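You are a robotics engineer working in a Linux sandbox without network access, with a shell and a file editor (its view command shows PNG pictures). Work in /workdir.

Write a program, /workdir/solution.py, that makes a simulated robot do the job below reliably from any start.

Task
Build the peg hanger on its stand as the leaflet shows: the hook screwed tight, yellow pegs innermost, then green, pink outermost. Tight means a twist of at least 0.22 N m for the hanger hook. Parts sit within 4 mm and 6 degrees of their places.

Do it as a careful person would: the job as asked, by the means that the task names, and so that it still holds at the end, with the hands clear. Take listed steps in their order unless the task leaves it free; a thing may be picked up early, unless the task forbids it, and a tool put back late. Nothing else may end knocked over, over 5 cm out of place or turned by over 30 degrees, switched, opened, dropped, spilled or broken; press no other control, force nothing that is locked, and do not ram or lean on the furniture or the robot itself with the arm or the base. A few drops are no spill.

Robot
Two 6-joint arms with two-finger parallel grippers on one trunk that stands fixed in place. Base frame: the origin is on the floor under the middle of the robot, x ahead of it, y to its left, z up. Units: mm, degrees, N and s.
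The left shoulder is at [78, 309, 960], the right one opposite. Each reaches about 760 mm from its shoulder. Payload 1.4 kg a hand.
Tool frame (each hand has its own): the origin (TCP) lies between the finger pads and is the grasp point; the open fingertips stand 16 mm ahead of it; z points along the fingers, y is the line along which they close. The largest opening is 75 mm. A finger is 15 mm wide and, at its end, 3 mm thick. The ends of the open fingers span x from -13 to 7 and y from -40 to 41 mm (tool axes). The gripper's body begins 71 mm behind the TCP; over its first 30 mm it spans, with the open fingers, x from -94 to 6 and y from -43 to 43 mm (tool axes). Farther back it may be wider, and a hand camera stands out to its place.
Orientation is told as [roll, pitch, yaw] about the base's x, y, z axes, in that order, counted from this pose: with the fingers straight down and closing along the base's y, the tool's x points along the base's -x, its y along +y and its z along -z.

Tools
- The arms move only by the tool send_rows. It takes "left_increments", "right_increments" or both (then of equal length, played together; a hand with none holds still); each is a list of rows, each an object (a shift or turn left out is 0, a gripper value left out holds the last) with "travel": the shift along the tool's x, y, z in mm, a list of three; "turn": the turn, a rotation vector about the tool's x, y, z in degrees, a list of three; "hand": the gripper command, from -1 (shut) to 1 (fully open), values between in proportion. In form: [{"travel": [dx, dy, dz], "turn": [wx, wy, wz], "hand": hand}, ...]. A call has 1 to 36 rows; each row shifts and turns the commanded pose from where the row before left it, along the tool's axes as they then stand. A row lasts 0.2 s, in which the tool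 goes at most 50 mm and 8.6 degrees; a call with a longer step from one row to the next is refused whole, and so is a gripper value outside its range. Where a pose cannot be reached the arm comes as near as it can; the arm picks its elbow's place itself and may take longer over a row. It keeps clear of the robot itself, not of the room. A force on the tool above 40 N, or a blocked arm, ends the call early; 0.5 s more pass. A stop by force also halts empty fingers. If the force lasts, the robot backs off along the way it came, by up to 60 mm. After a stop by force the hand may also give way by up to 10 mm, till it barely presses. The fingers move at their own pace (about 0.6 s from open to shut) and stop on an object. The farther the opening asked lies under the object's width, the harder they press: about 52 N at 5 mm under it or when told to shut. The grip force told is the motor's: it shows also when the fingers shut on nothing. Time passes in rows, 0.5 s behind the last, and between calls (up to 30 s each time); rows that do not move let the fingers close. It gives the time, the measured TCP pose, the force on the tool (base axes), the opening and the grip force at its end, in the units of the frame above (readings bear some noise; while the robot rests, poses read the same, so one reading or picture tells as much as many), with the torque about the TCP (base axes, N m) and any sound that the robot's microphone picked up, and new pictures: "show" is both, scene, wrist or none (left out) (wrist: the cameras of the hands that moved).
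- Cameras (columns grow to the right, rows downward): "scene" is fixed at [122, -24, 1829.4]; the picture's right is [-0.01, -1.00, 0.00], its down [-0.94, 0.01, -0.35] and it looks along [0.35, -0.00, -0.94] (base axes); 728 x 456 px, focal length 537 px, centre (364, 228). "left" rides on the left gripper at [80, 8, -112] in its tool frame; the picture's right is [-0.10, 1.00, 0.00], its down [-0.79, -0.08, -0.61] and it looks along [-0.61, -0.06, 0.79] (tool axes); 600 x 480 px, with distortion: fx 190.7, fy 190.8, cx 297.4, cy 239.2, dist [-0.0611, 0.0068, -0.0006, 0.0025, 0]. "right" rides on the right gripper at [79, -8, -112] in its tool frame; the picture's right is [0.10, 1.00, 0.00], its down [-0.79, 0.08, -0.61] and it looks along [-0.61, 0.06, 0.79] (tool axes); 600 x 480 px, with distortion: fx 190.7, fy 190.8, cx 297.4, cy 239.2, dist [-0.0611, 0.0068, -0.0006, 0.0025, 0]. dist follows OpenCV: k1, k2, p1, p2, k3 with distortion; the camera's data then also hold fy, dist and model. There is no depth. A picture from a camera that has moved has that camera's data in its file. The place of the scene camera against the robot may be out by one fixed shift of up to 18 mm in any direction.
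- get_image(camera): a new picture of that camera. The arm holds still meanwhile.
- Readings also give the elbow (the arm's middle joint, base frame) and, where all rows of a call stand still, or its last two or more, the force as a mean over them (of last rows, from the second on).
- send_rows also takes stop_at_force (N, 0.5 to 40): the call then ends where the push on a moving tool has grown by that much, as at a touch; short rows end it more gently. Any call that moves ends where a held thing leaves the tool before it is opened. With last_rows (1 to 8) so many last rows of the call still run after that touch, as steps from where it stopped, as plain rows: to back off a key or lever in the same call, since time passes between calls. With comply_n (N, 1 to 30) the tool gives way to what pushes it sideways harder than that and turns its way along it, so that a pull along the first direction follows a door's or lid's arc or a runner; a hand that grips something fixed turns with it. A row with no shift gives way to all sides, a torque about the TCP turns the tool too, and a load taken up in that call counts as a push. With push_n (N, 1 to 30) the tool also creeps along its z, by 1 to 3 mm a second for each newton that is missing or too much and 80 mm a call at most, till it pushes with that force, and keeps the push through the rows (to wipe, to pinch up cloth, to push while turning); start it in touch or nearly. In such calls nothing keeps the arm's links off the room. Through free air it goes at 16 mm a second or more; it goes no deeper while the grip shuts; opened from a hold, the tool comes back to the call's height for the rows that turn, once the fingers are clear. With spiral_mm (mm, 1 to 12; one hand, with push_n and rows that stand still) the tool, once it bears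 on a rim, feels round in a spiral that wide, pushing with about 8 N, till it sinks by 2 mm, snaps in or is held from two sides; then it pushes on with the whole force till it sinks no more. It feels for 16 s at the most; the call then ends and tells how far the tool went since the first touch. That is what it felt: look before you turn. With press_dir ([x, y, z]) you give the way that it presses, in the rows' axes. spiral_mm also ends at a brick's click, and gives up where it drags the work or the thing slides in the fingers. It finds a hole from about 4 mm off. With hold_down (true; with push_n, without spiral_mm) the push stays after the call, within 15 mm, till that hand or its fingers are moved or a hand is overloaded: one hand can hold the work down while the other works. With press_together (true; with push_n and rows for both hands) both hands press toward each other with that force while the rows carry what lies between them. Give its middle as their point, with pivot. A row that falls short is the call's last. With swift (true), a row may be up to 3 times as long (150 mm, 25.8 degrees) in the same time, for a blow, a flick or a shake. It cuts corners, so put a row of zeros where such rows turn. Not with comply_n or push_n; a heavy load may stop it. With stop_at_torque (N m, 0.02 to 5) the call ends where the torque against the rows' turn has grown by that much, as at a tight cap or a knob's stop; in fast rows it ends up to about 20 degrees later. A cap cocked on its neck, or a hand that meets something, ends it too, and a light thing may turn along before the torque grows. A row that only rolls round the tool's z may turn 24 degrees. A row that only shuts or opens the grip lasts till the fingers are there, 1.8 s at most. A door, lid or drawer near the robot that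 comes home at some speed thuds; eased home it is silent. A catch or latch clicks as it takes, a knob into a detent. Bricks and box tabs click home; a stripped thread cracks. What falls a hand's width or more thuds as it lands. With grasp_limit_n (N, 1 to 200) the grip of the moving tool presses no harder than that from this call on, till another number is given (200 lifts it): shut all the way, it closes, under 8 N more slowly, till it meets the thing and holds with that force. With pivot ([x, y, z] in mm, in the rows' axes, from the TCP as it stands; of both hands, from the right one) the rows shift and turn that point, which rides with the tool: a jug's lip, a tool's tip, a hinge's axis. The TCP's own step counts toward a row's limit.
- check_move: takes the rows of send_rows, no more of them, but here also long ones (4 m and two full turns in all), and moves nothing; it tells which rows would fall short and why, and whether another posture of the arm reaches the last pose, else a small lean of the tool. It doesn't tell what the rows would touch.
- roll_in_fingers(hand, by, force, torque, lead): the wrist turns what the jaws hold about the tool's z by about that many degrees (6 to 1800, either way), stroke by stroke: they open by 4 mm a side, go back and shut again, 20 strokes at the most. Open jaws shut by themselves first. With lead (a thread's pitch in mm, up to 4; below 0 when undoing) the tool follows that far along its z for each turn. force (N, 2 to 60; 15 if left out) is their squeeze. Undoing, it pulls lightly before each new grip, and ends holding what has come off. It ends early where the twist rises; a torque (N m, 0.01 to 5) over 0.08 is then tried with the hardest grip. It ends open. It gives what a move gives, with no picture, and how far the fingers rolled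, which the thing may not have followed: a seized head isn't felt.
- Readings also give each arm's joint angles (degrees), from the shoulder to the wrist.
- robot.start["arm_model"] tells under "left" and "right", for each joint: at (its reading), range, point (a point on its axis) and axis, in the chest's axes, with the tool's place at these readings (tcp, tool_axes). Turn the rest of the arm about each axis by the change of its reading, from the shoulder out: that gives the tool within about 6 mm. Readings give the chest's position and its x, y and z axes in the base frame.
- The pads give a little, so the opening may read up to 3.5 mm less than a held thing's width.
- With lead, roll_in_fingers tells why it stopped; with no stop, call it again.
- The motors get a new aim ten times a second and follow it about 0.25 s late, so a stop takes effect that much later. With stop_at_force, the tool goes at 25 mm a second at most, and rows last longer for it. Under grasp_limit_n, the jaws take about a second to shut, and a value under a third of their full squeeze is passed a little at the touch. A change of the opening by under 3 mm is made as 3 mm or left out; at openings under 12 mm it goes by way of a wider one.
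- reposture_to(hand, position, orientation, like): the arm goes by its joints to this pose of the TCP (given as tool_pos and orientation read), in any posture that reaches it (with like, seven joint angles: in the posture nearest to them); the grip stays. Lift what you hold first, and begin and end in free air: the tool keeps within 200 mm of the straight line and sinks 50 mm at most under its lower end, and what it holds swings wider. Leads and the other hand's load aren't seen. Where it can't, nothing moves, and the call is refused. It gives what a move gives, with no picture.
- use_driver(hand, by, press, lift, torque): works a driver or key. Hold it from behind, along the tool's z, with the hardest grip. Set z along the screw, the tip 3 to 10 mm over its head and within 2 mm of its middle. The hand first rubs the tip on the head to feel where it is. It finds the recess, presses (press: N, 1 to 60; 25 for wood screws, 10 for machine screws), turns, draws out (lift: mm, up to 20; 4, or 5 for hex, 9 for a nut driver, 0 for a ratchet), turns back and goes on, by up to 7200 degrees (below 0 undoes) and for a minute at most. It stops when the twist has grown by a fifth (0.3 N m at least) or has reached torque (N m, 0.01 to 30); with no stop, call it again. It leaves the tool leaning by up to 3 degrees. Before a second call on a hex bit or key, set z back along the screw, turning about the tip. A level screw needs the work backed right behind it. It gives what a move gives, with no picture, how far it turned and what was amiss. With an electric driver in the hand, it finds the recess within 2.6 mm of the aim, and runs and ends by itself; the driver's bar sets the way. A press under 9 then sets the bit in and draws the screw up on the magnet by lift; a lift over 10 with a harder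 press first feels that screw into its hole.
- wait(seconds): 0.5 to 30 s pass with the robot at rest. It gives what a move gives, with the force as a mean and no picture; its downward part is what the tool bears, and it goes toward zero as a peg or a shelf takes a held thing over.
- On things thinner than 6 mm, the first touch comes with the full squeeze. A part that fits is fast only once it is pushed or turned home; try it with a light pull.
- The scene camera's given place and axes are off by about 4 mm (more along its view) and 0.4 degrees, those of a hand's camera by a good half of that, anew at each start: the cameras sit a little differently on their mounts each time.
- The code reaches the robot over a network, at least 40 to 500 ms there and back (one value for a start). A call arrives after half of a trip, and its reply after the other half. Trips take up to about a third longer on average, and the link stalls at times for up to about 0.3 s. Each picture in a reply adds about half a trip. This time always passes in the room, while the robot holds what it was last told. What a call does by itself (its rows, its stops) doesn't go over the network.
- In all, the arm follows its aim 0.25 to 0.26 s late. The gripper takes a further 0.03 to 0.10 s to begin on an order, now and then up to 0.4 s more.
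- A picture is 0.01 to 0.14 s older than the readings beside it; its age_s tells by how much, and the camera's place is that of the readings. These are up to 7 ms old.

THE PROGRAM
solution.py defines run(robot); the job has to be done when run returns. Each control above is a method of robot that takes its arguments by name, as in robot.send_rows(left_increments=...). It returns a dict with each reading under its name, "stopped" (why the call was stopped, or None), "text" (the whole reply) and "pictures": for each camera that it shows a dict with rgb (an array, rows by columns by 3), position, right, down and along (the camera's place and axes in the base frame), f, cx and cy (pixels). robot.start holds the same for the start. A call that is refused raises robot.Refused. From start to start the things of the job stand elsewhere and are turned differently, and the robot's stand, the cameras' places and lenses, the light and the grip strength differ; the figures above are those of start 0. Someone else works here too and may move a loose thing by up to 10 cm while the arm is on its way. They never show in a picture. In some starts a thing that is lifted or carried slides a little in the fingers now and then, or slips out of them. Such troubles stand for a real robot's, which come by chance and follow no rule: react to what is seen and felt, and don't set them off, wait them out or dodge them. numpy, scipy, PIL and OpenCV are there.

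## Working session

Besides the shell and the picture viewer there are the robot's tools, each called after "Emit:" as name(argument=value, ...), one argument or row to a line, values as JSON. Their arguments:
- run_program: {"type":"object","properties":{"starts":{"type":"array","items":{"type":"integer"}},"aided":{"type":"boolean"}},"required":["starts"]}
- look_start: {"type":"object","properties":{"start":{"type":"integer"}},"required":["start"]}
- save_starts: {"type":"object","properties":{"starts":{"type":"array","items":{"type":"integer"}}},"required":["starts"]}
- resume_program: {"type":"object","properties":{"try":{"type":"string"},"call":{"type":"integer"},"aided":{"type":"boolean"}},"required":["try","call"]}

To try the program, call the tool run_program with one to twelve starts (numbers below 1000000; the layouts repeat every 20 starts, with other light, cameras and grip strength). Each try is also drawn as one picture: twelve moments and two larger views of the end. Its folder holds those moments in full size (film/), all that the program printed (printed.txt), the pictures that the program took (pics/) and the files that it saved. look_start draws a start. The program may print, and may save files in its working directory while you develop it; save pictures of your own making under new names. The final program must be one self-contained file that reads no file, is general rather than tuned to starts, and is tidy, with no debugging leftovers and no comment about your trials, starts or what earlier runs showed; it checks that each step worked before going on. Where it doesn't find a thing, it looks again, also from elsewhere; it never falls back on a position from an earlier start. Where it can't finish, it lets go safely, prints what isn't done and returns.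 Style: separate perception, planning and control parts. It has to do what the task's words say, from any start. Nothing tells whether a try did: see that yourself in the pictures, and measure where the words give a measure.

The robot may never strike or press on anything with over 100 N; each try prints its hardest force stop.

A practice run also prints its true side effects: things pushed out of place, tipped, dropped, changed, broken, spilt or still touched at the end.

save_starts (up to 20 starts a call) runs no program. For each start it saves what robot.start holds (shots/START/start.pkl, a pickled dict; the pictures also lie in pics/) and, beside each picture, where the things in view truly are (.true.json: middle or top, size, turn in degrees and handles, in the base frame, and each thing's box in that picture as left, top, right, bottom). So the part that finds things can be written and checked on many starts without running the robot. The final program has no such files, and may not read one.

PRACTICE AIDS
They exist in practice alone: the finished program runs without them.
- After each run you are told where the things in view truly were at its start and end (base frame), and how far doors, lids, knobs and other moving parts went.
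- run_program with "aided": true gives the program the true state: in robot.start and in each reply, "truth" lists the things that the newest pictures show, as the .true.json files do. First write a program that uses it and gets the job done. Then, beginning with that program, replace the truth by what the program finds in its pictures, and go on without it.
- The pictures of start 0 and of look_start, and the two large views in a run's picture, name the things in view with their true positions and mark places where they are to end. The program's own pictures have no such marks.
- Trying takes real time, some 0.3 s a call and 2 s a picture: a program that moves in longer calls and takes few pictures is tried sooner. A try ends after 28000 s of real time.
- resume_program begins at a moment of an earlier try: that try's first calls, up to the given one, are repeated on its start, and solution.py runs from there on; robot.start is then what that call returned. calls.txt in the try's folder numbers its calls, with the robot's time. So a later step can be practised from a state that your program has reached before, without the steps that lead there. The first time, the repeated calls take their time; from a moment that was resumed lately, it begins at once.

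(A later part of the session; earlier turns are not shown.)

```bash
cd /workdir && cat src/e_planning.py
```

```text
# ======================================================================================
# Planning
# ======================================================================================

FULL_OPENING = 75.0
JOINT_MARGIN = 3.5


@dataclass(eq=False)
class Grasp:
    """The tool's pose in a part's frame, the part's width there, and how good a hold that is.

    The plain grasps are a thinner set for searches over many places.
    """
    tool: np.ndarray
    width: float
    worth: float
    plain: bool = False

    @property
    def opening(self):
        return min(FULL_OPENING, self.width + (20 if self.width > 30 else 13))


def pinches(point, width, worth, bites, yaws, plain=True, tilts=range(-180, 180, 5)):
    """Grasps that close on a point across the part's z; a bite is how far the tips reach past it."""
    return [Grasp(at(*point, yaw + half) @ pose(rot((180 - tilt) * Y)) @ at(1 + 0.15 * (bite - 4), 0, bite - 16),
                  width, worth + 0.06 * bite, plain and tilt % 10 in (0, 4) and bite == bites[0])
            for yaw, half, tilt, bite in itertools.product(yaws, (0, 180), tilts, bites)]


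def dipped(grasp, depth):
    """The grasp moved along the part's z until the fingertips reach so far below its origin."""
    tips = apply(grasp.tool, np.array([(x, 0, z) for x, z, _ in FINGER_TIP[:2]]))
    return Grasp(shifted(grasp.tool, (-depth - tips[:, 2].min()) * Z), grasp.width, grasp.worth, grasp.plain)


def eye_grasps(tilts):
    """Grasps across the hook's eye and on its faces."""
    return pinches((0, 0, HOOK_EYE), 44, 1, (12,), [90], tilts=tilts) + pinches((0, 0, HOOK_EYE - 2), 7.5, 1, (16,), [0], tilts=tilts)


def part_grasps():
    hub = [grasp for yaw in (0, 90) for x in (-14, 0, 14)
           for grasp in pinches(rot(yaw * Z) @ (x, 0, 18), 52, 1 - abs(x) / 30, (10,), [yaw], x == 0)]
    hub += pinches((0, 0, STUD_TOP - 9), 9.4, -1, (8,), range(0, 180, 30))
    hub += pinches((0, 0, STUD_TOP - 4), 9.4, -1.5, (4, 7), range(0, 180, 10), tilts=range(54, 72, 2))
    arm = [grasp for x in (-64, -57, -50, -43) for grasp in pinches((x, 0, -4), 19.7, 1, (7, 4, 11), [0], x == -57)]
    arm += pinches((RINGS[0], 0, -4), 29.8, 0.2, (7, 9), [0])
    arm += pinches((RINGS[0], 0, -4), 29.8, -0.1, (7, 9), (-20, -10, 10, 20), tilts=range(-40, 41, 5))
    hook = eye_grasps(range(-60, 61, 5)) + pinches((0, 0, HOOK_EYE), 44, 0, (3,), [90], tilts=range(-110, 111, 5))
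    hook += [grasp for x in both(18) for grasp in pinches((x, 0, HOOK_EYE + 4), 7.5, -1, (6,), [0], tilts=(60, 64))]
    hook += [grasp for skew in (-30, -15, 15, 30) for grasp in
             pinches((0, 0, HOOK_EYE + 2), 45.3 - abs(skew) / 12, -1 - abs(skew) / 20, (4 + abs(skew) / 3,), [90 + skew], tilts=(60, 64))]
    peg = [dipped(grasp, depth) for yaw in range(0, 180, 15) for depth in (8, 7)
           for grasp in pinches((0, 0, 0), 22.2, depth / 4 - 1, (5,), [yaw], yaw % 30 == 0 and depth == 8, range(-110, 111, 5))]
    return {HUB: hub, ARM: arm, HOOK: hook, PEG: peg}


def round_spans(z, width):
    return [(z * Z, rot(yaw * Z) @ X, width) for yaw in range(0, 180, 15)]


GRASPS, TURNING_GRASPS = part_grasps(), eye_grasps([50])
# Where the fingers can close on a part however it lies: a point, the direction across and the width there.
SPANS = {HUB: [(14 * Z, across, 52) for across in (X, Y)],
         ARM: [((x, 0, -4.6), Y, 19.7 if x < RINGS[0] else 29.8) for x in (-52, *RINGS)]
         + [((x, 0, -4.6), Z, ARM_THICK) for x in (-45, 0, 40)],
         HOOK: round_spans(2.4, 52) + [(HOOK_EYE * Z, X, 44), (HOOK_EYE * Z, Y, 7.5)],
         PEG: round_spans(-1, 22.2) + round_spans(-6, 22.2) + [(-74 * Z, X, 8), (-74 * Z, Y, 11)]}


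def scoops(part, place):
    """Grasps from above for a part that lies anyhow, with the fingertips just clear of what it lies on."""
    floor = max(TABLE, apply(place, part.body.corners)[:, 2].min())
    for (point, across, width), side, tilt in itertools.product(SPANS[part], (-1, 1), range(-48, 49, 12)):
        y = side * place[:3, :3] @ across
        if abs(y[2]) < 0.3:
            z = rot(tilt * y) @ unit(y[2] * y - Z)
            tool = pose(np.c_[np.cross(y, z), y, z], apply(place, np.array(point))) @ at(1, 0, -9)
            lift = max(0, floor + 2.5 - TABLE - headroom(tool, width + 20))
            if lift < 7:
                yield Grasp(inverse(place) @ shifted(tool, lift * Z), width, -lift / 10 - 2 * abs(y[2]))


def corners_of(bodies):
    return np.vstack([apply(place, body.corners) for body, place in bodies])


class Obstacles:
    """The table and everything on it, as a cloud of points."""

    def __init__(self, world, bodies=()):
        things = [thing for thing in world.known() if not thing.holder]
        clouds = [apply(world.pose(thing), thing.part.body.cloud) for thing in things]
        clouds += [apply(place, body.corners) for body, place in bodies]
        self.owners = np.repeat([id(thing) for thing in things] + [0] * len(bodies), [len(cloud) for cloud in clouds])
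        self.cloud = np.vstack(clouds)
        self.tree = cKDTree(self.cloud)
        self.slabs = [(thing.part.body, inverse(world.pose(thing))) for thing in things if thing.part in (RACK, LEAFLET)]

    def clearance(self, bodies, horizon=25.0, but=None):
        corners = corners_of(bodies)
        least = min(horizon, corners[:, 2].min() - TABLE, *(body.distance(apply(back, corners)).min() for body, back in self.slabs))
        for body, place in bodies:
            near = np.array(self.tree.query_ball_point(apply(place, body.centre), body.radius + max(least, 0)), int)
            near = near[self.owners[near] != id(but)]
            if len(near):
                least = min(least, body.distance(apply(inverse(place), self.cloud[near])).min())
        return least

    def elbow_room(self, tool, opening, depth, but, least):
        """A score for the space round the gripper there and on its ways in and out."""
        shifts = [0 * Z, 0.6 * way_in(tool)] + [share * way_out(depth, tool) for share in (0.5, 1)]
        bodies = [hand_at(shifted(tool, shift), opening) for shift in shifts]
        fingers = self.clearance([body for hand in bodies for body in hand[:2]], 5, but)
        if fingers < least:
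            return -np.inf
        rest = self.clearance([body for hand in bodies for body in hand[2:]], 15, but)
        return -np.inf if rest < 5 else (fingers - 5) / 3 + (rest - 15) / 15


def hand_at(tool, opening):
    return [(body, tool @ place) for body, place in gripper(opening)]


@functools.cache
def fits(part, grasp):
    """Whether the fingers can shut on the part there, even if a little off, without meeting it elsewhere first."""
    cloud = apply(inverse(grasp.tool), part.body.cloud)
    cloud = np.vstack([cloud + (x, 0, -1.5) for x in both(2.5)])
    gaps = [body.distance(apply(inverse(place), cloud)).min() for body, place in gripper(grasp.width + 2)]
    return min(gaps[:2]) > 0 and min(gaps[2:]) > 3


def way_in(tools):
    """The shift to where an empty hand waits before a grasp and after it: along the pads, upward and toward the wrist."""
    across = tools[..., :3, 1]
    return 40 * unit(Z - across * across[..., 2:] - tools[..., :3, 2])


def way_out(depths, tools):
    """The shift that lifts a part straight out of a seat so deep, or off the table."""
    depths = np.asarray(depths, float)[..., None]
    return np.where(depths > 0, (depths + 18) * Z, 1.2 * way_in(tools))


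def ease(limb, tools, depths):
    """A score for working at these tool poses: lower where work has failed before, minus infinity where the arm cannot."""
    scores, tilt = np.full(tools.shape[:-2], -np.inf, np.float32), np.arccos(np.clip(-tools[..., 2, 2], -1, 1)) / RAD
    usable = (tilt < 85) | (np.abs(tools[..., 2, 1]) > 0.95)
    low, high = tools[usable], tools[usable]
    high[:, :3, 3] += way_out(np.broadcast_to(depths, usable.shape)[usable], low)
    joints = np.array([limb.rough_joints(low), limb.rough_joints(high)])
    room = limb.linkage.room(joints).min(0) - JOINT_MARGIN
    stretch = np.maximum(Linkage.STRAIGHT_ELBOW + 12 - joints[..., 2].min(0), 0)
    comfort = np.minimum(room, 20) / 25 - np.maximum(tilt[usable] - 35, 0) / 40 - stretch / 5
    comfort -= 0.3 * sum(np.abs(joints[0] - snag).max(-1) < 8 for snag in limb.snags)
    scores[usable] = np.where(room > 0, comfort, -np.inf)
    return scores


def headroom(tools, opening=0.0):
    """How far the gripper stays above the table at these poses."""
    corners = [(x, y, z) for x, z, thick in FINGER_TIP[:2] for y in both(opening / 2 + thick)] + [(102, y, -102) for y in both(25)]
    return (tools[..., 2, :3] @ np.transpose(corners)).min(-1) + tools[..., 2, 3] - TABLE


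def free_turn(limb, tool, centre):
    """How many degrees the arm can swing the tool clockwise round an upright axis."""
    room = limb.linkage.room(limb.rough_joints(np.array([swung(tool, centre, -angle) for angle in range(130)])))
    return int(np.cumprod(room > 2).sum())


def lookout(limb, point, heading, tilt):
    """A tool pose at this point and heading, tilted about as asked, that the arm can take."""
    tilts = sorted(range(0, 75, 5), key=lambda other: abs(other - tilt))
    tools = at(*point, heading) @ np.array([pose(rot((180 - other) * Y)) for other in tilts])
    return tools[np.minimum(limb.linkage.room(limb.rough_joints(tools)), 2 * JOINT_MARGIN).argmax()]


@dataclass
class Station:
    """A pose that a part has or may get: on the table, or in a seat."""
    seat: Seat
    pose: np.ndarray
    thing: Thing = None

    @property
    def depth(self):
        return self.seat.depth if self.seat else 0


@dataclass
class Carry:
    """One pick and place: which hand takes which thing how, and where it brings it."""
    thing: Thing
    limb: Limb
    grasp: Grasp
    goal: Station
    score: float


class Planner:
    LEG_COST, FAIR = 4.5, -3.3

    def __init__(self, world):
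        self.world = world

    def stations(self, seat):
        return [Station(seat, self.world.pose(seat.base) @ local) for local in seat.poses]

    @staticmethod
    def table_stations(part, obstacles, rests, step, turn, most=None):
        """Ways to lay the part on free places of the table."""
        grid = np.stack(np.meshgrid(*map(np.arange, *TABLE_AREA, (40, step)), [TABLE]), -1).reshape(-1, 3)
        stations = []
        for base in (base for rest in rests for base in part.stances(rest, turn)):
            points = apply(base, part.body.core[:25]) + grid[:, None]
            gaps = obstacles.tree.query(points, distance_upper_bound=50)[0].min(1)
            inside = ((points[..., :2] > TABLE_AREA[0] + 20) & (points[..., :2] < TABLE_AREA[1] - 150)).all((1, 2))
            stations += [Station(None, shifted(base, spot)) for spot in grid[(gaps > 40) & inside]]
        return [stations[index] for index in RANDOM.permutation(len(stations))[:most]]

    def resting_place(self, limb, thing):
        """A tool pose that lets a held thing down on the table, far from all else and about as it will lie."""
        obstacles, grip, options = Obstacles(self.world), self.world.grip(thing), []
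        corners = corners_of(gripper(limb.opening) + [(thing.part.body, grip)])
        for x, y, tilt in itertools.product(range(400, 640, 40), range(-480, 481, 40), range(-30, 51, 10)):
            tool = at(x, y, 0, np.arctan2(y - limb.linkage.base[1], x - limb.linkage.base[0]) / RAD) @ pose(rot((180 - tilt) * Y))
            tool[2, 3] = TABLE + 3 - apply(tool, corners)[:, 2].min()
            gap = obstacles.tree.query(apply(tool, corners[::9]), distance_upper_bound=90)[0].min()
            flat = max(rest[2, :3] @ (tool @ grip)[2, :3] for rest in thing.part.rests)
            options.append((ease(limb, tool[None], 0)[0] + min(gap, 90) / 20 + 4 * flat, tool))
        return max(options, key=lambda option: option[0])[1]

    def opening(self, thing, grasp):
        """How far to open the fingers round a thing: wide where it stands free, since a touch may tip it over."""
        tool, obstacles = self.world.pinched(thing) @ grasp.tool, Obstacles(self.world)
        needed, ample = (obstacles.elbow_room(tool, grasp.opening + more, 0, thing, 0) for more in (0, 26))
        return grasp.opening if thing.seat or ample <= needed - 0.1 else min(FULL_OPENING, grasp.opening + 16)

    def plan(self, things, seat, stopovers=(), grip=None):
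        """The first carry on the best way to bring one of the things to the seat, or None.

        It tries a single carry, then ways by the stopovers or the table, then ways that turn the thing over.
        """
        part, obstacles, goals = things[0].part, Obstacles(self.world), self.stations(seat)
        plain = [grasp for grasp in GRASPS[part] if grasp.plain]
        best = self.search(obstacles, things, goals, [], [] if grip else GRASPS[part], grip)
        if best is None or best.score < self.FAIR:
            stops = [station for other in stopovers for station in self.stations(other)]
            stops = stops or self.table_stations(part, obstacles, part.rests[:1], 40, 15)
            other = self.search(obstacles, things, goals, stops, plain, grip)
            best = max(filter(None, (best, other)), key=lambda carry: carry.score, default=None)
        if best is None:
            stops = [station for other in stopovers for station in self.stations(other)]
            stops += self.table_stations(part, obstacles, part.rests, 80, 30, 1500)
            lying = part.rests + [self.world.pinched(thing) for thing in things if not (thing.seat or thing.holder)]
            best = self.search(obstacles, things, goals, stops, plain + [grasp for place in lying for grasp in scoops(part, place)], grip)
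        return best

    def handle(self, things):
        """The best way to take hold of one of these seated things, only to leave it where it is; or None."""
        stays = [Station(thing.seat, self.world.pose(thing), thing) for thing in things]
        return self.search(Obstacles(self.world), things, stays, [], GRASPS[things[0].part], None)

    def search(self, obstacles, things, goals, stops, grasps, grip):
        """Finds the best chain of carries; the room for the gripper is checked only along chains that look best."""
        starts = [Station(thing.seat, self.world.pinched(thing), thing) for thing in things]
        stations, grasps, part = starts + goals + stops, grasps + [grip] * bool(grip), things[0].part
        tools = np.array([station.pose for station in stations])[:, None] @ np.array([grasp.tool for grasp in grasps])
        depths = np.array([station.depth for station in stations])[:, None]
        holds = list(itertools.product(self.world.limbs.values(), grasps))
        scores = np.hstack([ease(limb, tools, depths) for limb in self.world.limbs.values()])
        gaps = np.array([-3 if grasp is grip else 1.2 for grasp in grasps])
        scores[np.tile(headroom(tools) < gaps, 2)] = -np.inf
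        for index, goal in enumerate(goals, len(starts)):
            if goal.seat.screw:
                screwed = swung(tools[index], goal.pose[:3, 3], -goal.seat.screw)
                scores[index] += np.hstack([ease(limb, screwed, goal.depth) for limb in self.world.limbs.values()])
                scores[index, [grasp.worth < 0 for _, grasp in holds]] = -np.inf
        if grip:
            held = np.array([grasp is grip and limb is things[0].holder for limb, grasp in holds])
            scores[0], scores[:, [grasp is grip for _, grasp in holds] & ~held] = np.where(held, 0, -np.inf), -np.inf
        usable = np.flatnonzero(np.isfinite(scores).sum(0) > 1)
        scores, holds = scores[:, usable], [holds[index] for index in usable]
        worths = np.array([grasp.worth - self.LEG_COST for _, grasp in holds], np.float32)
        best, checked = None, {(0, hold) for hold in range(len(holds)) if grip}
        for trial in range(900 if holds else 0):
            hope, chain = best_chain(scores, worths, len(starts), len(goals), 4 if stops else 1)
            if hope <= (best.score + 0.003 * trial if best else -np.inf):
                break
            for index, hold in set(chain) - checked:
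                station, grasp = stations[index], holds[hold][1]
                tool = station.pose @ grasp.tool
                if grasp is not grip and not fits(part, grasp):
                    scores[:, hold] = -np.inf
                    break
                room = obstacles.elbow_room(tool, grasp.opening, station.depth, station.thing,
                                            -3 if grasp is grip and not station.seat else 1.2)
                scores[index, hold] += room
                if index >= len(starts) + len(goals) and room < -0.5:
                    scores[index] -= 0.1
                checked.add((index, hold))
            score = sum(scores[index, hold] + worths[hold] / 2 for index, hold in chain)
            if score > (best.score if best else -np.inf):
                best = Carry(stations[chain[0][0]].thing, *holds[chain[0][1]], stations[chain[1][0]], score)
        return best

    def route(self, limb, target, opening=None):
        """Joint waypoints from where the arm is to the target that keep clear of everything."""
        held = self.world.held_by(limb)
        other = next(other for other in self.world.limbs.values() if other is not limb)
        obstacles, start = Obstacles(self.world, other.bodies()), limb.joints

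        def clearance(joints):
            bodies = limb.bodies(joints, opening)
            load = [(held.part.body, limb.chain(joints)[0] @ self.world.grip(held))] if held else []
            return min(obstacles.clearance(bodies + load), TRUNK.distance(corners_of(bodies[:4] + load)).min())

        ends = [(limb.chain(joints)[0][:3, 3], clearance(joints)) for joints in (start, target)]

        def shortfall(waypoints, enough):
            worst = 0
            for joints in RANDOM.permutation(spaced(limb.linkage, [start] + waypoints, 10, 5)):
                position = limb.linkage.forward(joints + limb.bend(joints))[:3, 3]
                wanted = min([22] + [gap - 3 + 0.25 * norm(position - end) for end, gap in ends])
                worst = max(worst, wanted - clearance(joints))
                if worst >= enough:
                    break
            return worst

        best, least = None, np.inf
        for waypoints in self.detours(limb, start, target):
            short = shortfall(waypoints, least)
            if short < least:
                best, least = waypoints, short
            if least <= 0:
                break
        return best if least < 12 else None

    @staticmethod
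    def detours(limb, start, target):
        """Ways from start to target: straight, then ever higher and nearer to the arm's base, then with sidesteps."""
        linkage = limb.linkage

        def over(joints, rise, back, aside=0):
            tool = shifted(linkage.forward(joints), aside)
            inward = unit((linkage.base - tool[:3, 3]) * (1, 1, 0))
            for more in (0, 30, 60, 100):
                tip = rot(0.2 * more * np.cross(Z, inward))
                via = linkage.backward(pose(tip @ tool[:3, :3], tool[:3, 3] + rise * Z + (back + more / 3) * inward))
                if linkage.room(via) > 2:
                    break
            return linkage.within(via, 2)

        yield [target]
        for rise, back in ((30, 0), (70, 0), (30, 80), (110, 0), (70, 80), (160, 40), (20, 160), (110, 160)):
            first, last = over(start, rise, back), over(target, rise, back)
            yield from ([first, target], [last, target], [first, last, target])
            if back:
                yield [over(start, rise, 0), first, last, over(target, rise, 0), target]
        for _ in range(80):
            (leave, arrive), rise, back = RANDOM.normal(size=(2, 3)) * (35, 35, 0), RANDOM.uniform(30, 160), RANDOM.uniform(0, 100)
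            yield [over(start, 0, 0, leave), over(start, rise, back, leave), over(target, rise, back, arrive),
                   over(target, 15, 0, arrive), target]


def spaced(linkage, waypoints, step, turn):
    """Joint angles along the waypoints, so close that the tool moves about a step or a turn between them."""
    path = []
    for start, end in zip(waypoints, waypoints[1:]):
        twists = np.array([linkage.jacobian(start + share * (end - start)) @ (end - start) for share in (0, 0.5, 1)])
        count = int(max(norm(twists[:, :3]).max() / step, norm(twists[:, 3:]).max() / turn)) + 1
        path += list(np.linspace(start, end, count + 1)[1:])
    return path


def best_chain(scores, worths, starts, goals, legs):
    """The best score, and its pairs of station and hold, on the way from a start to a goal in so many legs at most.

    The rows of scores are the starts, then the goals, then stops on the way; its columns are the holds.
    """
    value, arrivals, departures = np.full(len(scores), -np.inf, np.float32), [], []
    for _ in range(legs):
        value[:starts], value[starts:starts + goals] = -np.inf, 0
        arriving = scores + value[:, None]
        leaving = scores + (arriving.max(0) + worths)
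        value = leaving.max(1)
        arrivals.insert(0, arriving)
        departures.insert(0, leaving)
    station, chain = value[:starts].argmax(), []
    for arriving, leaving in zip(arrivals, departures):
        hold = leaving[station].argmax()
        chain.append((station, hold))
        station = arriving[:, hold].argmax()
        chain.append((station, hold))
        if station < starts + goals:
            break
    return value[:starts].max(), chain
```

```bash
cd /workdir && grep -nE "SETBACK|FIND|FOUND|JUDGE|Traceback|thud|crack|PLAN|PLACED|DUMP|shut" runs/054_start199/log.txt | cut -c1-190 | head -90; cat dev/hooks.py; cat dev/vw.py
```

```text
1:[0] DUMP d0000_find_the_parts_1 call 0 real 0 cpu 1
3:[0] JUDGE yellow peg [ 0.35  0.25 -0.  ] 0.11 True
5:[0] JUDGE green peg [-0.06 -0.08  0.01] 0.30 True
7:[0] JUDGE pink peg [ 0.17  0.33 -0.  ] 0.62 True
9:[0] JUDGE yellow peg [ 0.23 -0.23  0.03] 0.20 True
11:[0] JUDGE yellow peg [ 0.12  0.32 -0.02] 0.23 True
13:[0] JUDGE pink peg [ 0.17  0.15 -0.  ] 0.19 True
15:[0] JUDGE green peg [-0.26 -0.25  0.  ] 0.38 True
17:[0] JUDGE green peg [-0.2   0.3  -0.02] 0.72 True
19:[0] JUDGE yellow peg [-0.02  0.27 -0.03] 0.15 True
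21:[0] JUDGE pink peg [ 0.03  0.42 -0.04] 0.04 True
23:[0] JUDGE pink peg [ 0.02  0.18 -0.01] 0.32 True
25:[0] JUDGE green peg [-0.17  0.25 -0.01] 0.71 True
54:[79] DUMP d0023_put_the_hub_on_the_stand_1 call 23 real 125 cpu 22
55:[79] PLAN white hub left -3.51 52 [689.71 203.85 739.19] [533.08  -0.23 824.97] True [ 0.39 -0.42 -0.82]
65:[97] shut 51.60 52
82:[132] PLACED white hub [ 1.42 -0.19 -0.18 -0.48 -0.18  0.2 ]
83:[132] JUDGE white hub [ 0.07  0.02 -0.17] 0.52 True
84:[132] DUMP d0047_put_the_arms_into_the_hub_1 call 47 real 166 cpu 26
85:[132] PLAN blue arm left -2.68 29.80 [448.33 221.18 776.74] [595.37 -63.74 862.45] True [ 0.48 -0.52 -0.7 ]
96:[152] shut 28.80 29.80
109:[182] PLACED blue arm [ 3.46 -4.57 -8.85  5.03  4.55  0.44]
110:[182] JUDGE blue arm [ 0.48 -0.78  1.24] 2.08 True
111:[182] DUMP d0069_put_the_arms_into_the_hub_2 call 69 real 202 cpu 31
112:[182] PLAN blue arm left -3.85 29.80 [525.8  283.73 776.09] [476.08  58.47 868.7 ] True [ 0.09 -0.26 -0.96]
129:[218] shut 27.10 29.80
146:[257] PLACED blue arm [-3.78  4.05 -7.48 -5.84 -3.26  0.06]
147:[257] JUDGE blue arm [-0.64  1.02  2.31] 2.55 True
148:[257] DUMP d0101_put_the_arms_into_the_hub_3 call 101 real 255 cpu 37
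149:[257] PLAN blue arm left -5.12 29.80 [486.52 252.04 776.67] [480.   -80.   759.77] False [ 0.33 -0.19 -0.93]
159:[276] shut 28.80 29.80
163:[289] SETBACK stopped in row 28 (left hand): the held thing left the tool; the commanded pose is now the measured one
164:[289] DUMP d0111_put_the_arms_into_the_hub_4 call 111 real 284 cpu 43
165:[289] FIND ['blue arm']
168:[302] FOUND blue arm [ 443.99 -121.75  760.54] [-0.03  0.01  1.  ] -14.00 
169:[302] PLAN blue arm right -1.70 19.70 [ 443.99 -121.75  760.54] [596.69  59.69 862.34] True [ 0.47  0.44 -0.76]
173:[314] SETBACK the blue arm has moved
174:[314] DUMP d0117_put_the_arms_into_the_hub_5 call 117 real 306 cpu 49
175:[318] PLAN blue arm left -5.32 29.80 [408.74 189.12 776.73] [400.     0.   759.77] False [ 0.15  0.15 -0.98]
188:[349] shut 28.80 29.80
194:[376] PLACED blue arm [ 1.15 -0.63  0.85  0.19 -0.08 -0.04]
195:[376] DUMP d0139_put_the_arms_into_the_hub_6 call 139 real 352 cpu 54
196:[376] PLAN blue arm right -1.39 19.70 [401.15  -0.63 760.62] [596.24  59.79 862.31] True [ 0.47  0.44 -0.76]
207:[406] shut 19.10 19.70
224:[446] PLACED blue arm [ 1.26  0.59 -1.75 -1.25  3.07  0.44]
225:[446] JUDGE blue arm [-0.33 -0.9   1.89] 1.85 True
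226:[446] DUMP d0166_put_the_arms_into_the_hub_7 call 166 real 405 cpu 62
227:[446] PLAN blue arm right -6.34 19.70 [ 447.41 -123.37  750.26] [ 360.   -320.    759.77] False [-0.   -0.12 -0.99]
237:[467] shut 19.00 19.70
243:[492] PLACED blue arm [-0.68 -1.65 -6.31  7.35  0.38 -0.73]
244:[492] DUMP d0182_put_the_arms_into_the_hub_8 call 182 real 438 cpu 68
245:[492] PLAN blue arm right -2.27 19.70 [ 359.32 -321.65  753.46] [472.58 -62.47 863.59] True [ 0.29  0.29 -0.91]
260:[522] shut 18.80 19.70
284:[572] TEXT right ['heard: thud']
286:[575] SETBACK the blue arm did not stay where it was put
287:[575] DUMP d0217_put_the_arms_into_the_hub_9 call 217 real 500 cpu 80
288:[575] FIND ['blue arm']
291:[588] FOUND blue arm [464.49 -76.61 759.23] [-0.09 -0.04  1.  ] -139.60 
292:[588] PLAN blue arm right -2.36 19.70 [464.49 -76.61 759.23] [472.4  -62.6  862.92] True [ 0.45  0.45 -0.77]
302:[612] shut 18.90 19.70
322:[652] SETBACK the blue arm did not stay where it was put
323:[652] DUMP d0247_put_the_arms_into_the_hub_10 call 247 real 554 cpu 94
324:[652] FIND ['blue arm']
327:[665] FOUND blue arm [469.57 -78.02 744.17] [-0.08  0.06 -1.  ] -141.84 
329:[665] FOUND blue arm [469.7  -77.96 743.96] [-0.09  0.06 -0.99] -141.66 
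343:[717] SETBACK no way to bring the blue arm to its place
344:[717] DUMP d0264_put_the_arms_into_the_hub_11 call 264 real 600 cpu 111
347:[728] FOUND blue arm [468.03 -78.34 758.58] [-0.06 -0.03  1.  ] -142.34 
361:[774] SETBACK no way to bring the blue arm to its place
362:[774] DUMP d0279_put_the_arms_into_the_hub_12 call 279 real 633 cpu 124
363:[774] PLAN blue arm right -2.77 29.80 [468.71 -78.55 757.08] [472.64 -62.32 863.01] True [ 0.34  0.35 -0.87]
379:[814] shut 28.80 29.80
393:[846] FOUND blue arm [459.87 -76.99 746.46] [-0.11  0.02 -0.99] -136.61 
394:[846] SETBACK the blue arm did not stay where it was put
395:[846] DUMP d0307_put_the_arms_into_the_hub_13 call 307 real 678 cpu 134
398:[861] FOUND blue arm [458.29 -77.74 760.22] [-0.09 -0.03  1.  ] -136.18 
412:[907] SETBACK no way to bring the blue arm to its place
413:[907] DUMP d0322_put_the_arms_into_the_hub_14 call 322 real 714 cpu 148
414:[907] PLAN blue arm right -2.33 19.70 [459.1  -78.05 757.01] [472.92 -62.31 863.11] True [ 0.49  0.49 -0.72]
430:[947] shut 19.00 19.70
452:[992] PLACED blue arm [ 23.92  -5.96  25.13 -11.74  15.99  -1.  ]
453:[992] JUDGE blue arm [ 18.35 -11.46   1.94] 19.80 False
454:[992] DUMP d0356_put_the_arms_into_the_hub_15 call 356 real 760 cpu 157
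466:[1027] JUDGE blue arm [-0.56  0.26  0.94] 2.51 True
469:[1027] SETBACK the blue arm is no longer in its place
470:[1027] DUMP d0366_put_the_arms_into_the_hub_16 call 366 real 778 cpu 163
471:[1027] FIND ['blue arm']
474:[1039] FOUND blue arm [467.12 -72.47 743.09] [-0.08  0.04 -1.  ] -149.87 
476:[1039] FOUND blue arm [466.74 -72.1  744.54] [-0.09  0.07 -0.99] -149.88 
490:[1090] SETBACK no way to bring the blue arm to its place
"""development logging"""
import lib,time,pickle,traceback
from lib import *
T0=time.time();F=open('log.txt','w');J=None;N=[0];buf=[];CALLS=[0,0.]
def log(*a):
    if a and a[0]=="SETBACK" and not isinstance(a[1],Setback):a=a+(traceback.format_exc(),)
    if buf:print('   see',' | '.join(buf),file=F);buf.clear()
    if a:print(f'[{CALLS[1]:.0f}]',*[f'{x:.2f}' if isinstance(x,(float,np.floating)) else x for x in a],file=F,flush=True)
def trace(view,thing,fit,place,expected):
    if fit:d=between(place,fit.pose);s=d+fit.pull;buf.append(f'{thing.part.name} {fit.quality:.2f}/{fit.seen:.1f}/{fit.evidence:.0f} {norm(d[:3]):.1f} X{s@np.linalg.solve(expected+fit.covariance,s):.0f}')
    else:buf.append(thing.part.name+' -')
def show(view,things):
    W=J.world
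    if not hasattr(view,'n'):
        log();N[0]+=1;view.n=N[0];view.shown=set();view.png=cv2.imencode('.png',np.clip(view.image,0,255).astype(np.uint8))[1];buf.insert(0,f'#{N[0]}')
    view.shown|=set(things);view.pose=W.camera(view)[0]
    pickle.dump(dict(camera=view.camera,jpg=view.png,pose=view.pose,told=view.told,focal=view.focal,middle=view.middle,dist=view.distortion,things=[(t.part.name,t.colour,W.pose(t),bool(t.holder),t in view.shown) for t in W.known()],tools={k:(l.tool()[0],l.opening) for k,l in W.limbs.items()}),open(f'v{view.n:03d}.pkl','wb'))
_measure,_search=World.measure,Job.search
def measure(self,view,thing,*a):
    if not hasattr(view,'n'):show(view,[])
    r=_measure(self,view,thing,*a);show(view,[thing]);return r
def search(self,view,*a,**k):
    if not hasattr(view,'n'):show(view,[])
    before=set(self.world.known());_search(self,view,*a,**k);show(view,self.world.known())
    for t in set(self.world.known())-before:
        if self.surveyed:P=self.world.pose(t);log('FOUND',t,P[:3,3],P[2,:3],yawof(P),'seat' if t.seat else '')
World.measure,Job.search=measure,search
KNOWN=("time","left_","right_","chest","left joints allow","right joints allow")
def note(hand,reply):
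    CALLS[1]=reply['time']
    extra=[l for l in reply['text'].splitlines() if not l.startswith(KNOWN)]
    if extra and not all(l.startswith(('Done','Moved','done')) for l in extra):
        if extra!=note.last:log('TEXT',hand.side,extra,*([reply[hand.side+k] for k in('_ft_force','_torque','_tool_pos')]+[hand.tool()[:3,3]] if reply['stopped'] else []))
        note.last=extra
note.last=None
def seats():return [J.tenon,J.stud]+J.holes+J.sockets+sum(J.rings.values(),[])
def dump(name):
    W=J.world;S=seats();name=f'd{J.robot.calls:04d}_{name}'
    pickle.dump(dict(flags={k:getattr(J,k) for k in('surveyed','inspected','tight','screwed','square','dragged')},tables=W.table_colours,mean=W.belief.mean,cov=W.belief.covariance,things=[(t.place,t.holder and t.holder.side,t.seat and S.index(t.seat),t.home) for t in W.things],hands={k:(h.aim,h.target,h.misses,h.limb.joints,h.limb.opening,h.refuge) for k,h in J.hands.items()}),open(name+'.pkl','wb'));log('DUMP',name,'call',J.robot.calls,'real',round(time.time()-T0),'cpu',round(time.process_time()))
lib.LOG=log;lib.TRACE=trace;lib.NOTE=note;lib.DUMP=dump
class Counted:
    def __init__(s,robot,start):s.robot,s.start,s.calls,s.Refused=robot,start,0,robot.Refused
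    def __getattr__(s,k):
        s.calls+=1;return getattr(s.robot,k)
def job(robot):
    global J
    pickle.dump(dict(robot.start),open('start.pkl','wb'))
    J=Job(Counted(robot,robot.start));return J
def restore(robot,path,start):
    global J
    J=Job(Counted(robot,pickle.load(open(start,'rb'))));W=J.world;d=pickle.load(open(path,'rb'));S=seats()
    W.belief.mean,W.belief.covariance=d['mean'],d['cov'];W.table_colours=d.get('tables',{})
    for t,(p,h,s,*o) in zip(W.things,d['things']):t.place,t.holder,t.seat,t.home=p,h and W.limbs[h],None if s is None else S[s],(o or [True])[0]
    J.__dict__.update(d.get('flags',{}))
    for k,h in J.hands.items():h.aim,h.target,h.misses,h.limb.joints,h.limb.opening,h.refuge=d['hands'][k];h.reply=robot.start
    return J
"""usage: vw.py cols scale crop dir n n n...  (n: overlay, nr: raw), crop in 1x upright pixels"""
import sys;sys.path.insert(0,'/workdir/dev')
from lib import *
cols,sc=int(sys.argv[1]),float(sys.argv[2]);c=[int(x) for x in sys.argv[3].split(',')];ims=[];D=sys.argv[4]
for n in sys.argv[5:]:
    if '.' in n:im=cv2.imread(f'{D}/{n}')[...,::-1];im=cv2.resize(im,None,fx=sc,fy=sc,interpolation=cv2.INTER_CUBIC)
    else:
        v,d=loadview(f"{D}/v{int(n.rstrip('r')):03d}.pkl");im=cv2.resize(d['rgb'],None,fx=sc,fy=sc,interpolation=cv2.INTER_CUBIC)
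        for i,(name,col,M,h,u) in enumerate(d['things']):
            if u and n[-1]!='r':
                for p in v.project(apply(M,Matcher(v,PARTS[name],col,screens_of(d,i)).features(M).points)):cv2.circle(im,tuple(np.round(((p+.5)*sc-.5)*16).astype(int)),10,(255,0,0),-1,cv2.LINE_AA,4)
        if v.camera!='scene':im=im[::-1,::-1]
    im=np.ascontiguousarray(im[int(c[1]*sc):int(c[3]*sc),int(c[0]*sc):int(c[2]*sc)]);cv2.putText(im,n,(3,14),0,.5,(255,0,0),1);ims.append(im)
tile(ims,cols,'/workdir/v/a.png')
```

```bash
cd /workdir && sed -n 226,325p runs/054_start199/log.txt | cut -c1-220
```

```text
[446] DUMP d0166_put_the_arms_into_the_hub_7 call 166 real 405 cpu 62
[446] PLAN blue arm right -6.34 19.70 [ 447.41 -123.37  750.26] [ 360.   -320.    759.77] False [-0.   -0.12 -0.99]
[456]   miss right [-2.33  1.06  0.11 -0.24  0.05  0.17] [-0.57  0.8   0.  ] [25.49 42.71 88.58 49.02 90.57 37.52]
   see #63 | stand 0.96/0.4/74 0.9 X1 | arm 0.83/1.0/223 0.8 X2 | peg 0.78/0.4/57 0.8 X2
[456] pick [ -2.99   1.35 -39.8   -0.3    0.18   0.39] [ 0.   -0.06  0.03 -0.11 -0.    0.01]
[461]   miss right [ 0.48  2.32 -0.43  0.02 -0.17  0.23] [-1.47  1.14  0.02] [25.55 46.78 90.26 43.37 90.63 37.53]
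   see #64 | stand 0.95/0.4/81 1.0 X3 | arm 0.78/0.9/220 0.7 X2 | peg 0.76/0.5/87 0.8 X1
[461] pick [ 0.17  2.12 -5.23 -0.1  -0.15  0.3 ] [-0.03 -0.1   0.09 -0.2  -0.01 -0.  ]
[464]   miss right [ 0.2  -0.6   0.5  -0.17 -0.15  0.02] [-1.16  1.87 -0.14] [25.57 47.4  90.42 42.62 90.71 37.56]
   see #65 | stand 0.93/0.4/81 1.2 X3 | arm 0.79/0.8/202 0.7 X3 | peg 0.77/0.6/108 0.5 X1
[464] pick [-0.04 -0.38  0.6  -0.29 -0.1   0.12] [ 0.09 -0.11  0.1  -0.29 -0.    0.  ]
[467] shut 19.00 19.70
   see #66 | stand 0.94/0.6/99 1.6 X2 | arm 0.77/0.4/104 0.9 X1
[470] grip [ 0.18  0.22 -0.42  0.69  0.6   0.29]
[479]   miss right [-1.66  2.51  1.23 -0.13  0.09  0.06] [0. 0. 0.] [ -0.06  22.12 123.19  35.94  98.79 -92.12]
   see #67 | stand - | arm 0.72/0.5/119 0.2 X0
   see #68 | stand - | arm 0.86/1.0/221 8.2 X28 | peg 0.64/0.4/57 3.5 X9 | peg -
[492] PLACED blue arm [-0.68 -1.65 -6.31  7.35  0.38 -0.73]
[492] DUMP d0182_put_the_arms_into_the_hub_8 call 182 real 438 cpu 68
[492] PLAN blue arm right -2.27 19.70 [ 359.32 -321.65  753.46] [472.58 -62.47 863.59] True [ 0.29  0.29 -0.91]
[501]   miss right [-1.07  0.64 -0.19 -0.14  0.12  0.03] [-0.86  1.31  0.64] [ -4.08  21.41 123.74  34.02 116.69  84.29]
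   see #69 | arm 0.91/0.9/342 1.8 X2 | peg 0.61/0.8/192 1.0 X1 | peg 0.76/0.7/232 1.8 X4
[501] pick [ -2.31  -7.7  -41.4    0.52  -0.     0.26] [-0.    0.55 -2.34  0.71 -0.04  0.22]
[506]   miss right [ 1.09  0.5  -0.81 -0.24 -0.21 -0.01] [-1.13  1.36  0.49] [ -6.07  27.16 126.04  24.85 115.94  81.89]
   see #70 | arm 0.90/0.9/364 1.2 X1 | peg 0.74/0.9/258 1.4 X5 | peg 0.79/0.2/69 1.2 X13
[506] pick [ 0.26  0.56 -6.1  -0.29 -0.27 -0.01] [-0.07  0.3  -2.58  0.57 -0.19  0.24]
[510]   miss right [-1.63  1.62 -1.46 -0.05 -0.16 -0.07] [-0.67  1.41  0.17] [ -6.08  28.03 126.42  23.43 116.02  81.86]
[512]   miss right [-1.73  1.22 -1.36 -0.05 -0.16 -0.17] [-1.1   1.79 -0.26] [ -6.08  28.03 126.42  23.43 116.02  81.86]
[516]   miss right [-1.63  1.52 -1.36 -0.05 -0.16 -0.17] [-1.49  2.   -0.6 ] [ -6.08  28.03 126.42  23.43 116.02  81.86]
   see #71 | arm 0.91/0.9/355 0.4 X0 | peg 0.79/0.8/251 1.2 X3 | peg 0.74/0.1/51 0.7 X8
[516] pick [-2.16  1.55 -1.61 -0.04 -0.22 -0.11] [-0.1   0.24 -2.62  0.5  -0.22  0.22]
[519]   miss right [-1.16  1.03 -1.38 -0.01 -0.02 -0.09] [-1.81  2.27 -0.9 ] [ -6.07  28.01 126.48  23.36 116.07  81.9 ]
   see #72 | arm 0.88/0.9/365 0.5 X0 | peg 0.73/0.8/248 0.3 X2 | peg 0.85/0.1/53 0.5 X7
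[519] pick [-1.65  1.45 -1.63  0.02 -0.02  0.1 ] [-0.08  0.18 -2.68  0.47 -0.21  0.22]
[522] shut 18.80 19.70
   see #73 | arm 0.85/0.8/347 1.1 X1
[525] grip [-1.33 -0.45  1.83  0.31  0.04 -0.27]
[535]   miss right [-1.18  3.18  0.86  0.01 -0.14  0.12] [-0.    0.34  0.35] [ 30.66  47.25  54.98  54.29  84.73 -14.19]
   see #74 | stand 0.80/0.3/49 0.6 X0 | hub 0.71/0.3/38 1.3 X1 | arm 0.46/0.5/58 0.7 X1 | arm 0.86/0.8/208 1.4 X1 | arm 0.89/0.8/201 1.1 X1 | arm 0.82/0.8/346 0.2 X0
[539]   miss right [ 0.63  2.42 -0.47  0.22 -0.19  0.22] [-0.6   1.91  0.75] [ 30.64  46.14  59.55  50.15  84.66 -14.09]
[542]   miss right [-2.37 -0.38  1.13 -0.07  0.08  0.22] [-0.32  2.64  0.51] [ 30.64  46.14  59.55  50.15  84.66 -14.09]
   see #75 | stand 0.82/0.3/59 0.3 X0 | hub 0.71/0.3/35 0.6 X1 | arm 0.52/0.5/59 1.0 X2 | arm 0.86/0.8/216 1.7 X2 | arm 0.89/0.8/204 1.1 X2 | arm 0.85/0.8/348 0.2 X2
[542] hover [-1.35  1.53 26.6 ] [-0.16 -0.07 -0.18]
[545]   miss right [ 1.05  0.32  0.19 -0.06 -0.14  0.12] [-1.03  2.34  0.82] [ 30.55  46.01  59.82  49.91  84.41 -14.05]
   see #76 | stand 0.76/0.3/54 0.8 X2 | hub 0.85/0.3/27 1.2 X1 | arm 0.47/0.4/48 1.0 X2 | arm 0.88/0.8/212 1.8 X1 | arm 0.89/0.8/196 1.4 X2 | arm 0.87/0.8/347 0.2 X1
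[545] hover [ 1.86  0.15 27.25] [ 0.08  0.38 -0.26]
[549]   miss right [ 0.31  2.26  0.81  0.13 -0.4  -0.01] [-0.68  2.29  0.82] [ 30.61  45.81  60.22  49.56  84.52 -14.06]
[552]   miss right [-1.49  1.56  0.31  0.12 -0.26 -0.17] [-0.56  2.73  0.98] [ 30.61  45.81  60.22  49.56  84.52 -14.06]
   see #77 | stand 0.86/0.3/55 0.3 X0 | hub 0.64/0.3/29 0.6 X1 | arm 0.55/0.6/60 1.3 X2 | arm 0.87/0.8/214 1.4 X2 | arm 0.89/0.8/198 1.0 X2 | arm 0.85/0.8/346 0.1 X0
[552] hover [ 1.28  2.24 27.  ] [ 0.14 -0.07  0.14]
[556]   miss right [-0.85  2.64 -1.91  0.09 -0.02  0.12] [-0.88  2.95  1.  ] [ 30.64  46.47  58.9   50.61  84.59 -14.  ]
[559]   miss right [-0.55  2.84  1.29  0.25 -0.43  0.04] [-1.03  3.4   0.51] [ 30.64  46.47  58.9   50.61  84.59 -14.  ]
   see #78 | stand 0.88/0.3/53 0.4 X2 | hub 0.58/0.3/29 0.4 X0 | arm 0.58/0.6/63 1.0 X2 | arm 0.88/0.8/210 1.5 X3 | arm 0.91/0.8/195 1.3 X2 | arm 0.85/0.8/347 0.1 X1
[559] hover [ 2.5   2.56 26.28] [-0.21  0.47 -0.22]
   see #79 | stand 0.72/0.3/58 0.8 X1 | hub 0.64/0.4/48 0.8 X2 | arm 0.66/0.6/63 0.8 X1 | arm 0.86/0.8/206 1.5 X2 | arm 0.90/0.8/188 1.2 X2 | arm 0.83/0.8/342 0.2 X1
[563] sink 0 [ 3.13  0.64 11.16] [-0.37  0.79 -0.2 ] [-0.05  0.07 -0.04 -0.04 -0.07 -0.07]
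   see #80 | stand 0.84/0.4/65 1.0 X6 | hub 0.68/0.4/50 0.6 X2 | arm 0.69/0.5/55 0.5 X1 | arm 0.83/0.8/207 1.0 X1 | arm 0.87/0.8/183 1.2 X1 | arm 0.84/0.8/342 0.2 X1
[567] sink 0 [ 2.05 -0.21  1.05] [-0.    0.12 -0.27] [ 0.1   0.07  0.23 -0.18  0.1  -0.01]
[572] TEXT right ['heard: thud']
   see #81 | stand 0.79/0.5/81 1.2 X4 | hub 0.81/0.5/58 0.6 X0 | arm 0.12/0.9/321 8.3 X21 | arm 0.72/0.9/93 0.5 X0 | arm 0.82/0.9/207 0.2 X1 | arm 0.83/0.9/205 0.7 X1 | arm 0.06/0.9/329 4.1 X16
[575] SETBACK the blue arm did not stay where it was put
[575] DUMP d0217_put_the_arms_into_the_hub_9 call 217 real 500 cpu 80
[575] FIND ['blue arm']
[588]   miss right [-2.    2.65  2.48 -0.36 -0.01  0.  ] [-0.  0.  0.] [-55.   5.  95.  80.  90.   0.]
   see #82 | arm 0.05/1.0/152 5.0 X19
[588] FOUND blue arm [464.49 -76.61 759.23] [-0.09 -0.04  1.  ] -139.60 
[588] PLAN blue arm right -2.36 19.70 [464.49 -76.61 759.23] [472.4  -62.6  862.92] True [ 0.45  0.45 -0.77]
[602]   miss right [-2.17  1.71 -1.67 -0.01  0.13  0.15] [-0.72  2.52  0.51] [ 26.42  35.31 111.28 -10.45  78.68 -10.23]
   see #83 | stand 0.75/0.7/116 1.2 X1 | arm 0.78/0.9/350 1.7 X0 | hub 0.66/0.6/46 0.9 X2
[602] pick [  8.95  13.38 -39.84   0.37   0.4    0.21] [ 0.59 -0.39 -1.63  0.35  0.28 -0.06]
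[606]   miss right [-0.53  0.99  1.95 -0.05 -0.09  0.28] [-1.4   2.51 -0.3 ] [ 26.92  42.78 107.52 -14.25  78.73  -9.51]
   see #84 | stand 0.79/0.4/72 1.5 X2 | arm 0.77/1.0/363 0.2 X0 | hub 0.72/0.3/19 0.6 X1
[606] pick [-0.08  1.32 -2.97  0.14 -0.07  0.28] [ 0.61 -0.43 -1.64  0.49  0.25 -0.07]
[610]   miss right [-0.64  1.51 -0.68 -0.09  0.12  0.16] [-1.47  2.64  0.42] [ 26.88  43.57 107.65 -15.25  78.62  -9.44]
   see #85 | stand 0.77/0.5/81 1.5 X2 | arm 0.74/1.0/358 0.2 X0 | hub -
[610] pick [ 0.03  0.79 -0.4  -0.12 -0.01  0.13] [ 0.65 -0.41 -1.69  0.43  0.18 -0.08]
[612] shut 18.90 19.70
   see #86 | stand 0.74/0.4/46 0.3 X1 | arm 0.79/0.8/349 0.4 X0
[616] grip [ 0.47 -0.18  0.26 -1.06 -0.15  0.43]
[622]   miss right [ 1.29  2.66  2.63  0.03 -0.26  0.1 ] [-1.07  2.94  0.41] [ 28.7   32.69  85.71  23.85  78.97 -13.4 ]
   see #87 | stand 0.81/0.4/76 0.7 X6 | hub - | arm - | arm 0.86/0.9/205 1.4 X1 | arm 0.84/0.8/177 1.0 X1 | arm 0.78/0.8/347 0.0 X1
[625]   miss right [ 0.05  1.9   0.92  0.16 -0.12 -0.05] [-0.62  3.59  1.2 ] [ 28.66  33.45  86.77  22.17  78.86 -13.29]
[628]   miss right [ 1.45  0.4   1.12  0.08 -0.48 -0.2 ] [-0.57  3.89  1.38] [ 28.66  33.45  86.77  22.17  78.86 -13.29]
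   see #88 | stand 0.76/0.4/78 0.3 X1 | hub - | arm - | arm 0.86/0.9/209 1.1 X1 | arm 0.88/0.8/180 1.1 X1 | arm 0.80/0.8/350 0.2 X0
[628] hover [ 2.28 -0.9  26.09] [0.16 0.38 0.1 ]
[632]   miss right [-0.42  1.09 -0.47  0.08 -0.17  0.03] [-0.16  3.77  1.59] [ 28.72  33.62  86.33  22.64  78.97 -13.4 ]
   see #89 | stand 0.81/0.4/75 1.3 X2 | hub - | arm - | arm 0.88/0.8/206 0.8 X1 | arm 0.86/0.8/184 1.2 X1 | arm 0.80/0.8/346 0.0 X0
[632] hover [ 1.18  1.96 27.78] [-0.24  0.36 -0.2 ]
[636]   miss right [-0.98  0.39  0.3  -0.19 -0.25  0.06] [-0.25  3.83  1.39] [ 28.72  33.49  86.65  22.29  78.93 -13.4 ]
   see #90 | stand 0.76/0.4/79 1.2 X2 | hub - | arm - | arm 0.87/0.8/213 1.0 X1 | arm 0.84/0.8/184 0.9 X1 | arm 0.79/0.8/349 0.1 X0
[636] hover [-0.23 -0.04 27.48] [0.03 0.32 0.05]
   see #91 | stand 0.81/0.2/47 1.3 X1 | hub 0.46/0.4/38 0.5 X1 | arm 0.38/0.5/46 3.5 X8 | arm 0.90/0.8/200 1.1 X1 | arm 0.93/0.8/178 1.3 X1 | arm 0.76/0.8/350 0.1 X0
[640] sink 0 [4.56 1.27 7.56] [-0.4   0.9  -0.25] [ 0.27  0.18  0.75 -0.31  0.37  0.  ]
   see #92 | stand 0.82/0.3/51 0.9 X1 | hub 0.51/0.4/45 0.4 X1 | arm 0.46/0.6/44 2.4 X2 | arm 0.94/0.8/199 0.6 X0 | arm 0.93/0.8/184 1.2 X2 | arm 0.80/0.9/351 0.1 X0
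[644] sink 0 [0.24 1.08 1.47] [-0.06  0.16 -0.24] [ 0.39  0.01  0.57 -0.19  0.3   0.14]
   see #93 | stand 0.72/0.4/83 1.1 X3 | hub 0.81/0.5/53 1.0 X1 | arm 0.06/0.9/340 8.9 X26 | arm 0.71/0.9/82 1.4 X1 | arm 0.88/0.9/203 0.2 X0 | arm 0.81/0.9/191 0.7 X0 | arm 0.05/0.9/355 4.6 X26
[652] SETBACK the blue arm did not stay where it was put
[652] DUMP d0247_put_the_arms_into_the_hub_10 call 247 real 554 cpu 94
[652] FIND ['blue arm']
[665]   miss right [-1.4   3.85  0.88 -0.28  0.05 -0.1 ] [-0.2   0.27  0.25] [-55.   5.  95.  80.  90.   0.]
```

```bash
cd /workdir && python3 dev/vw.py 3 1.6 130,130,470,400 runs/054_start199 63 63r 69r 69 79r 80
```

```text
(no output)
```

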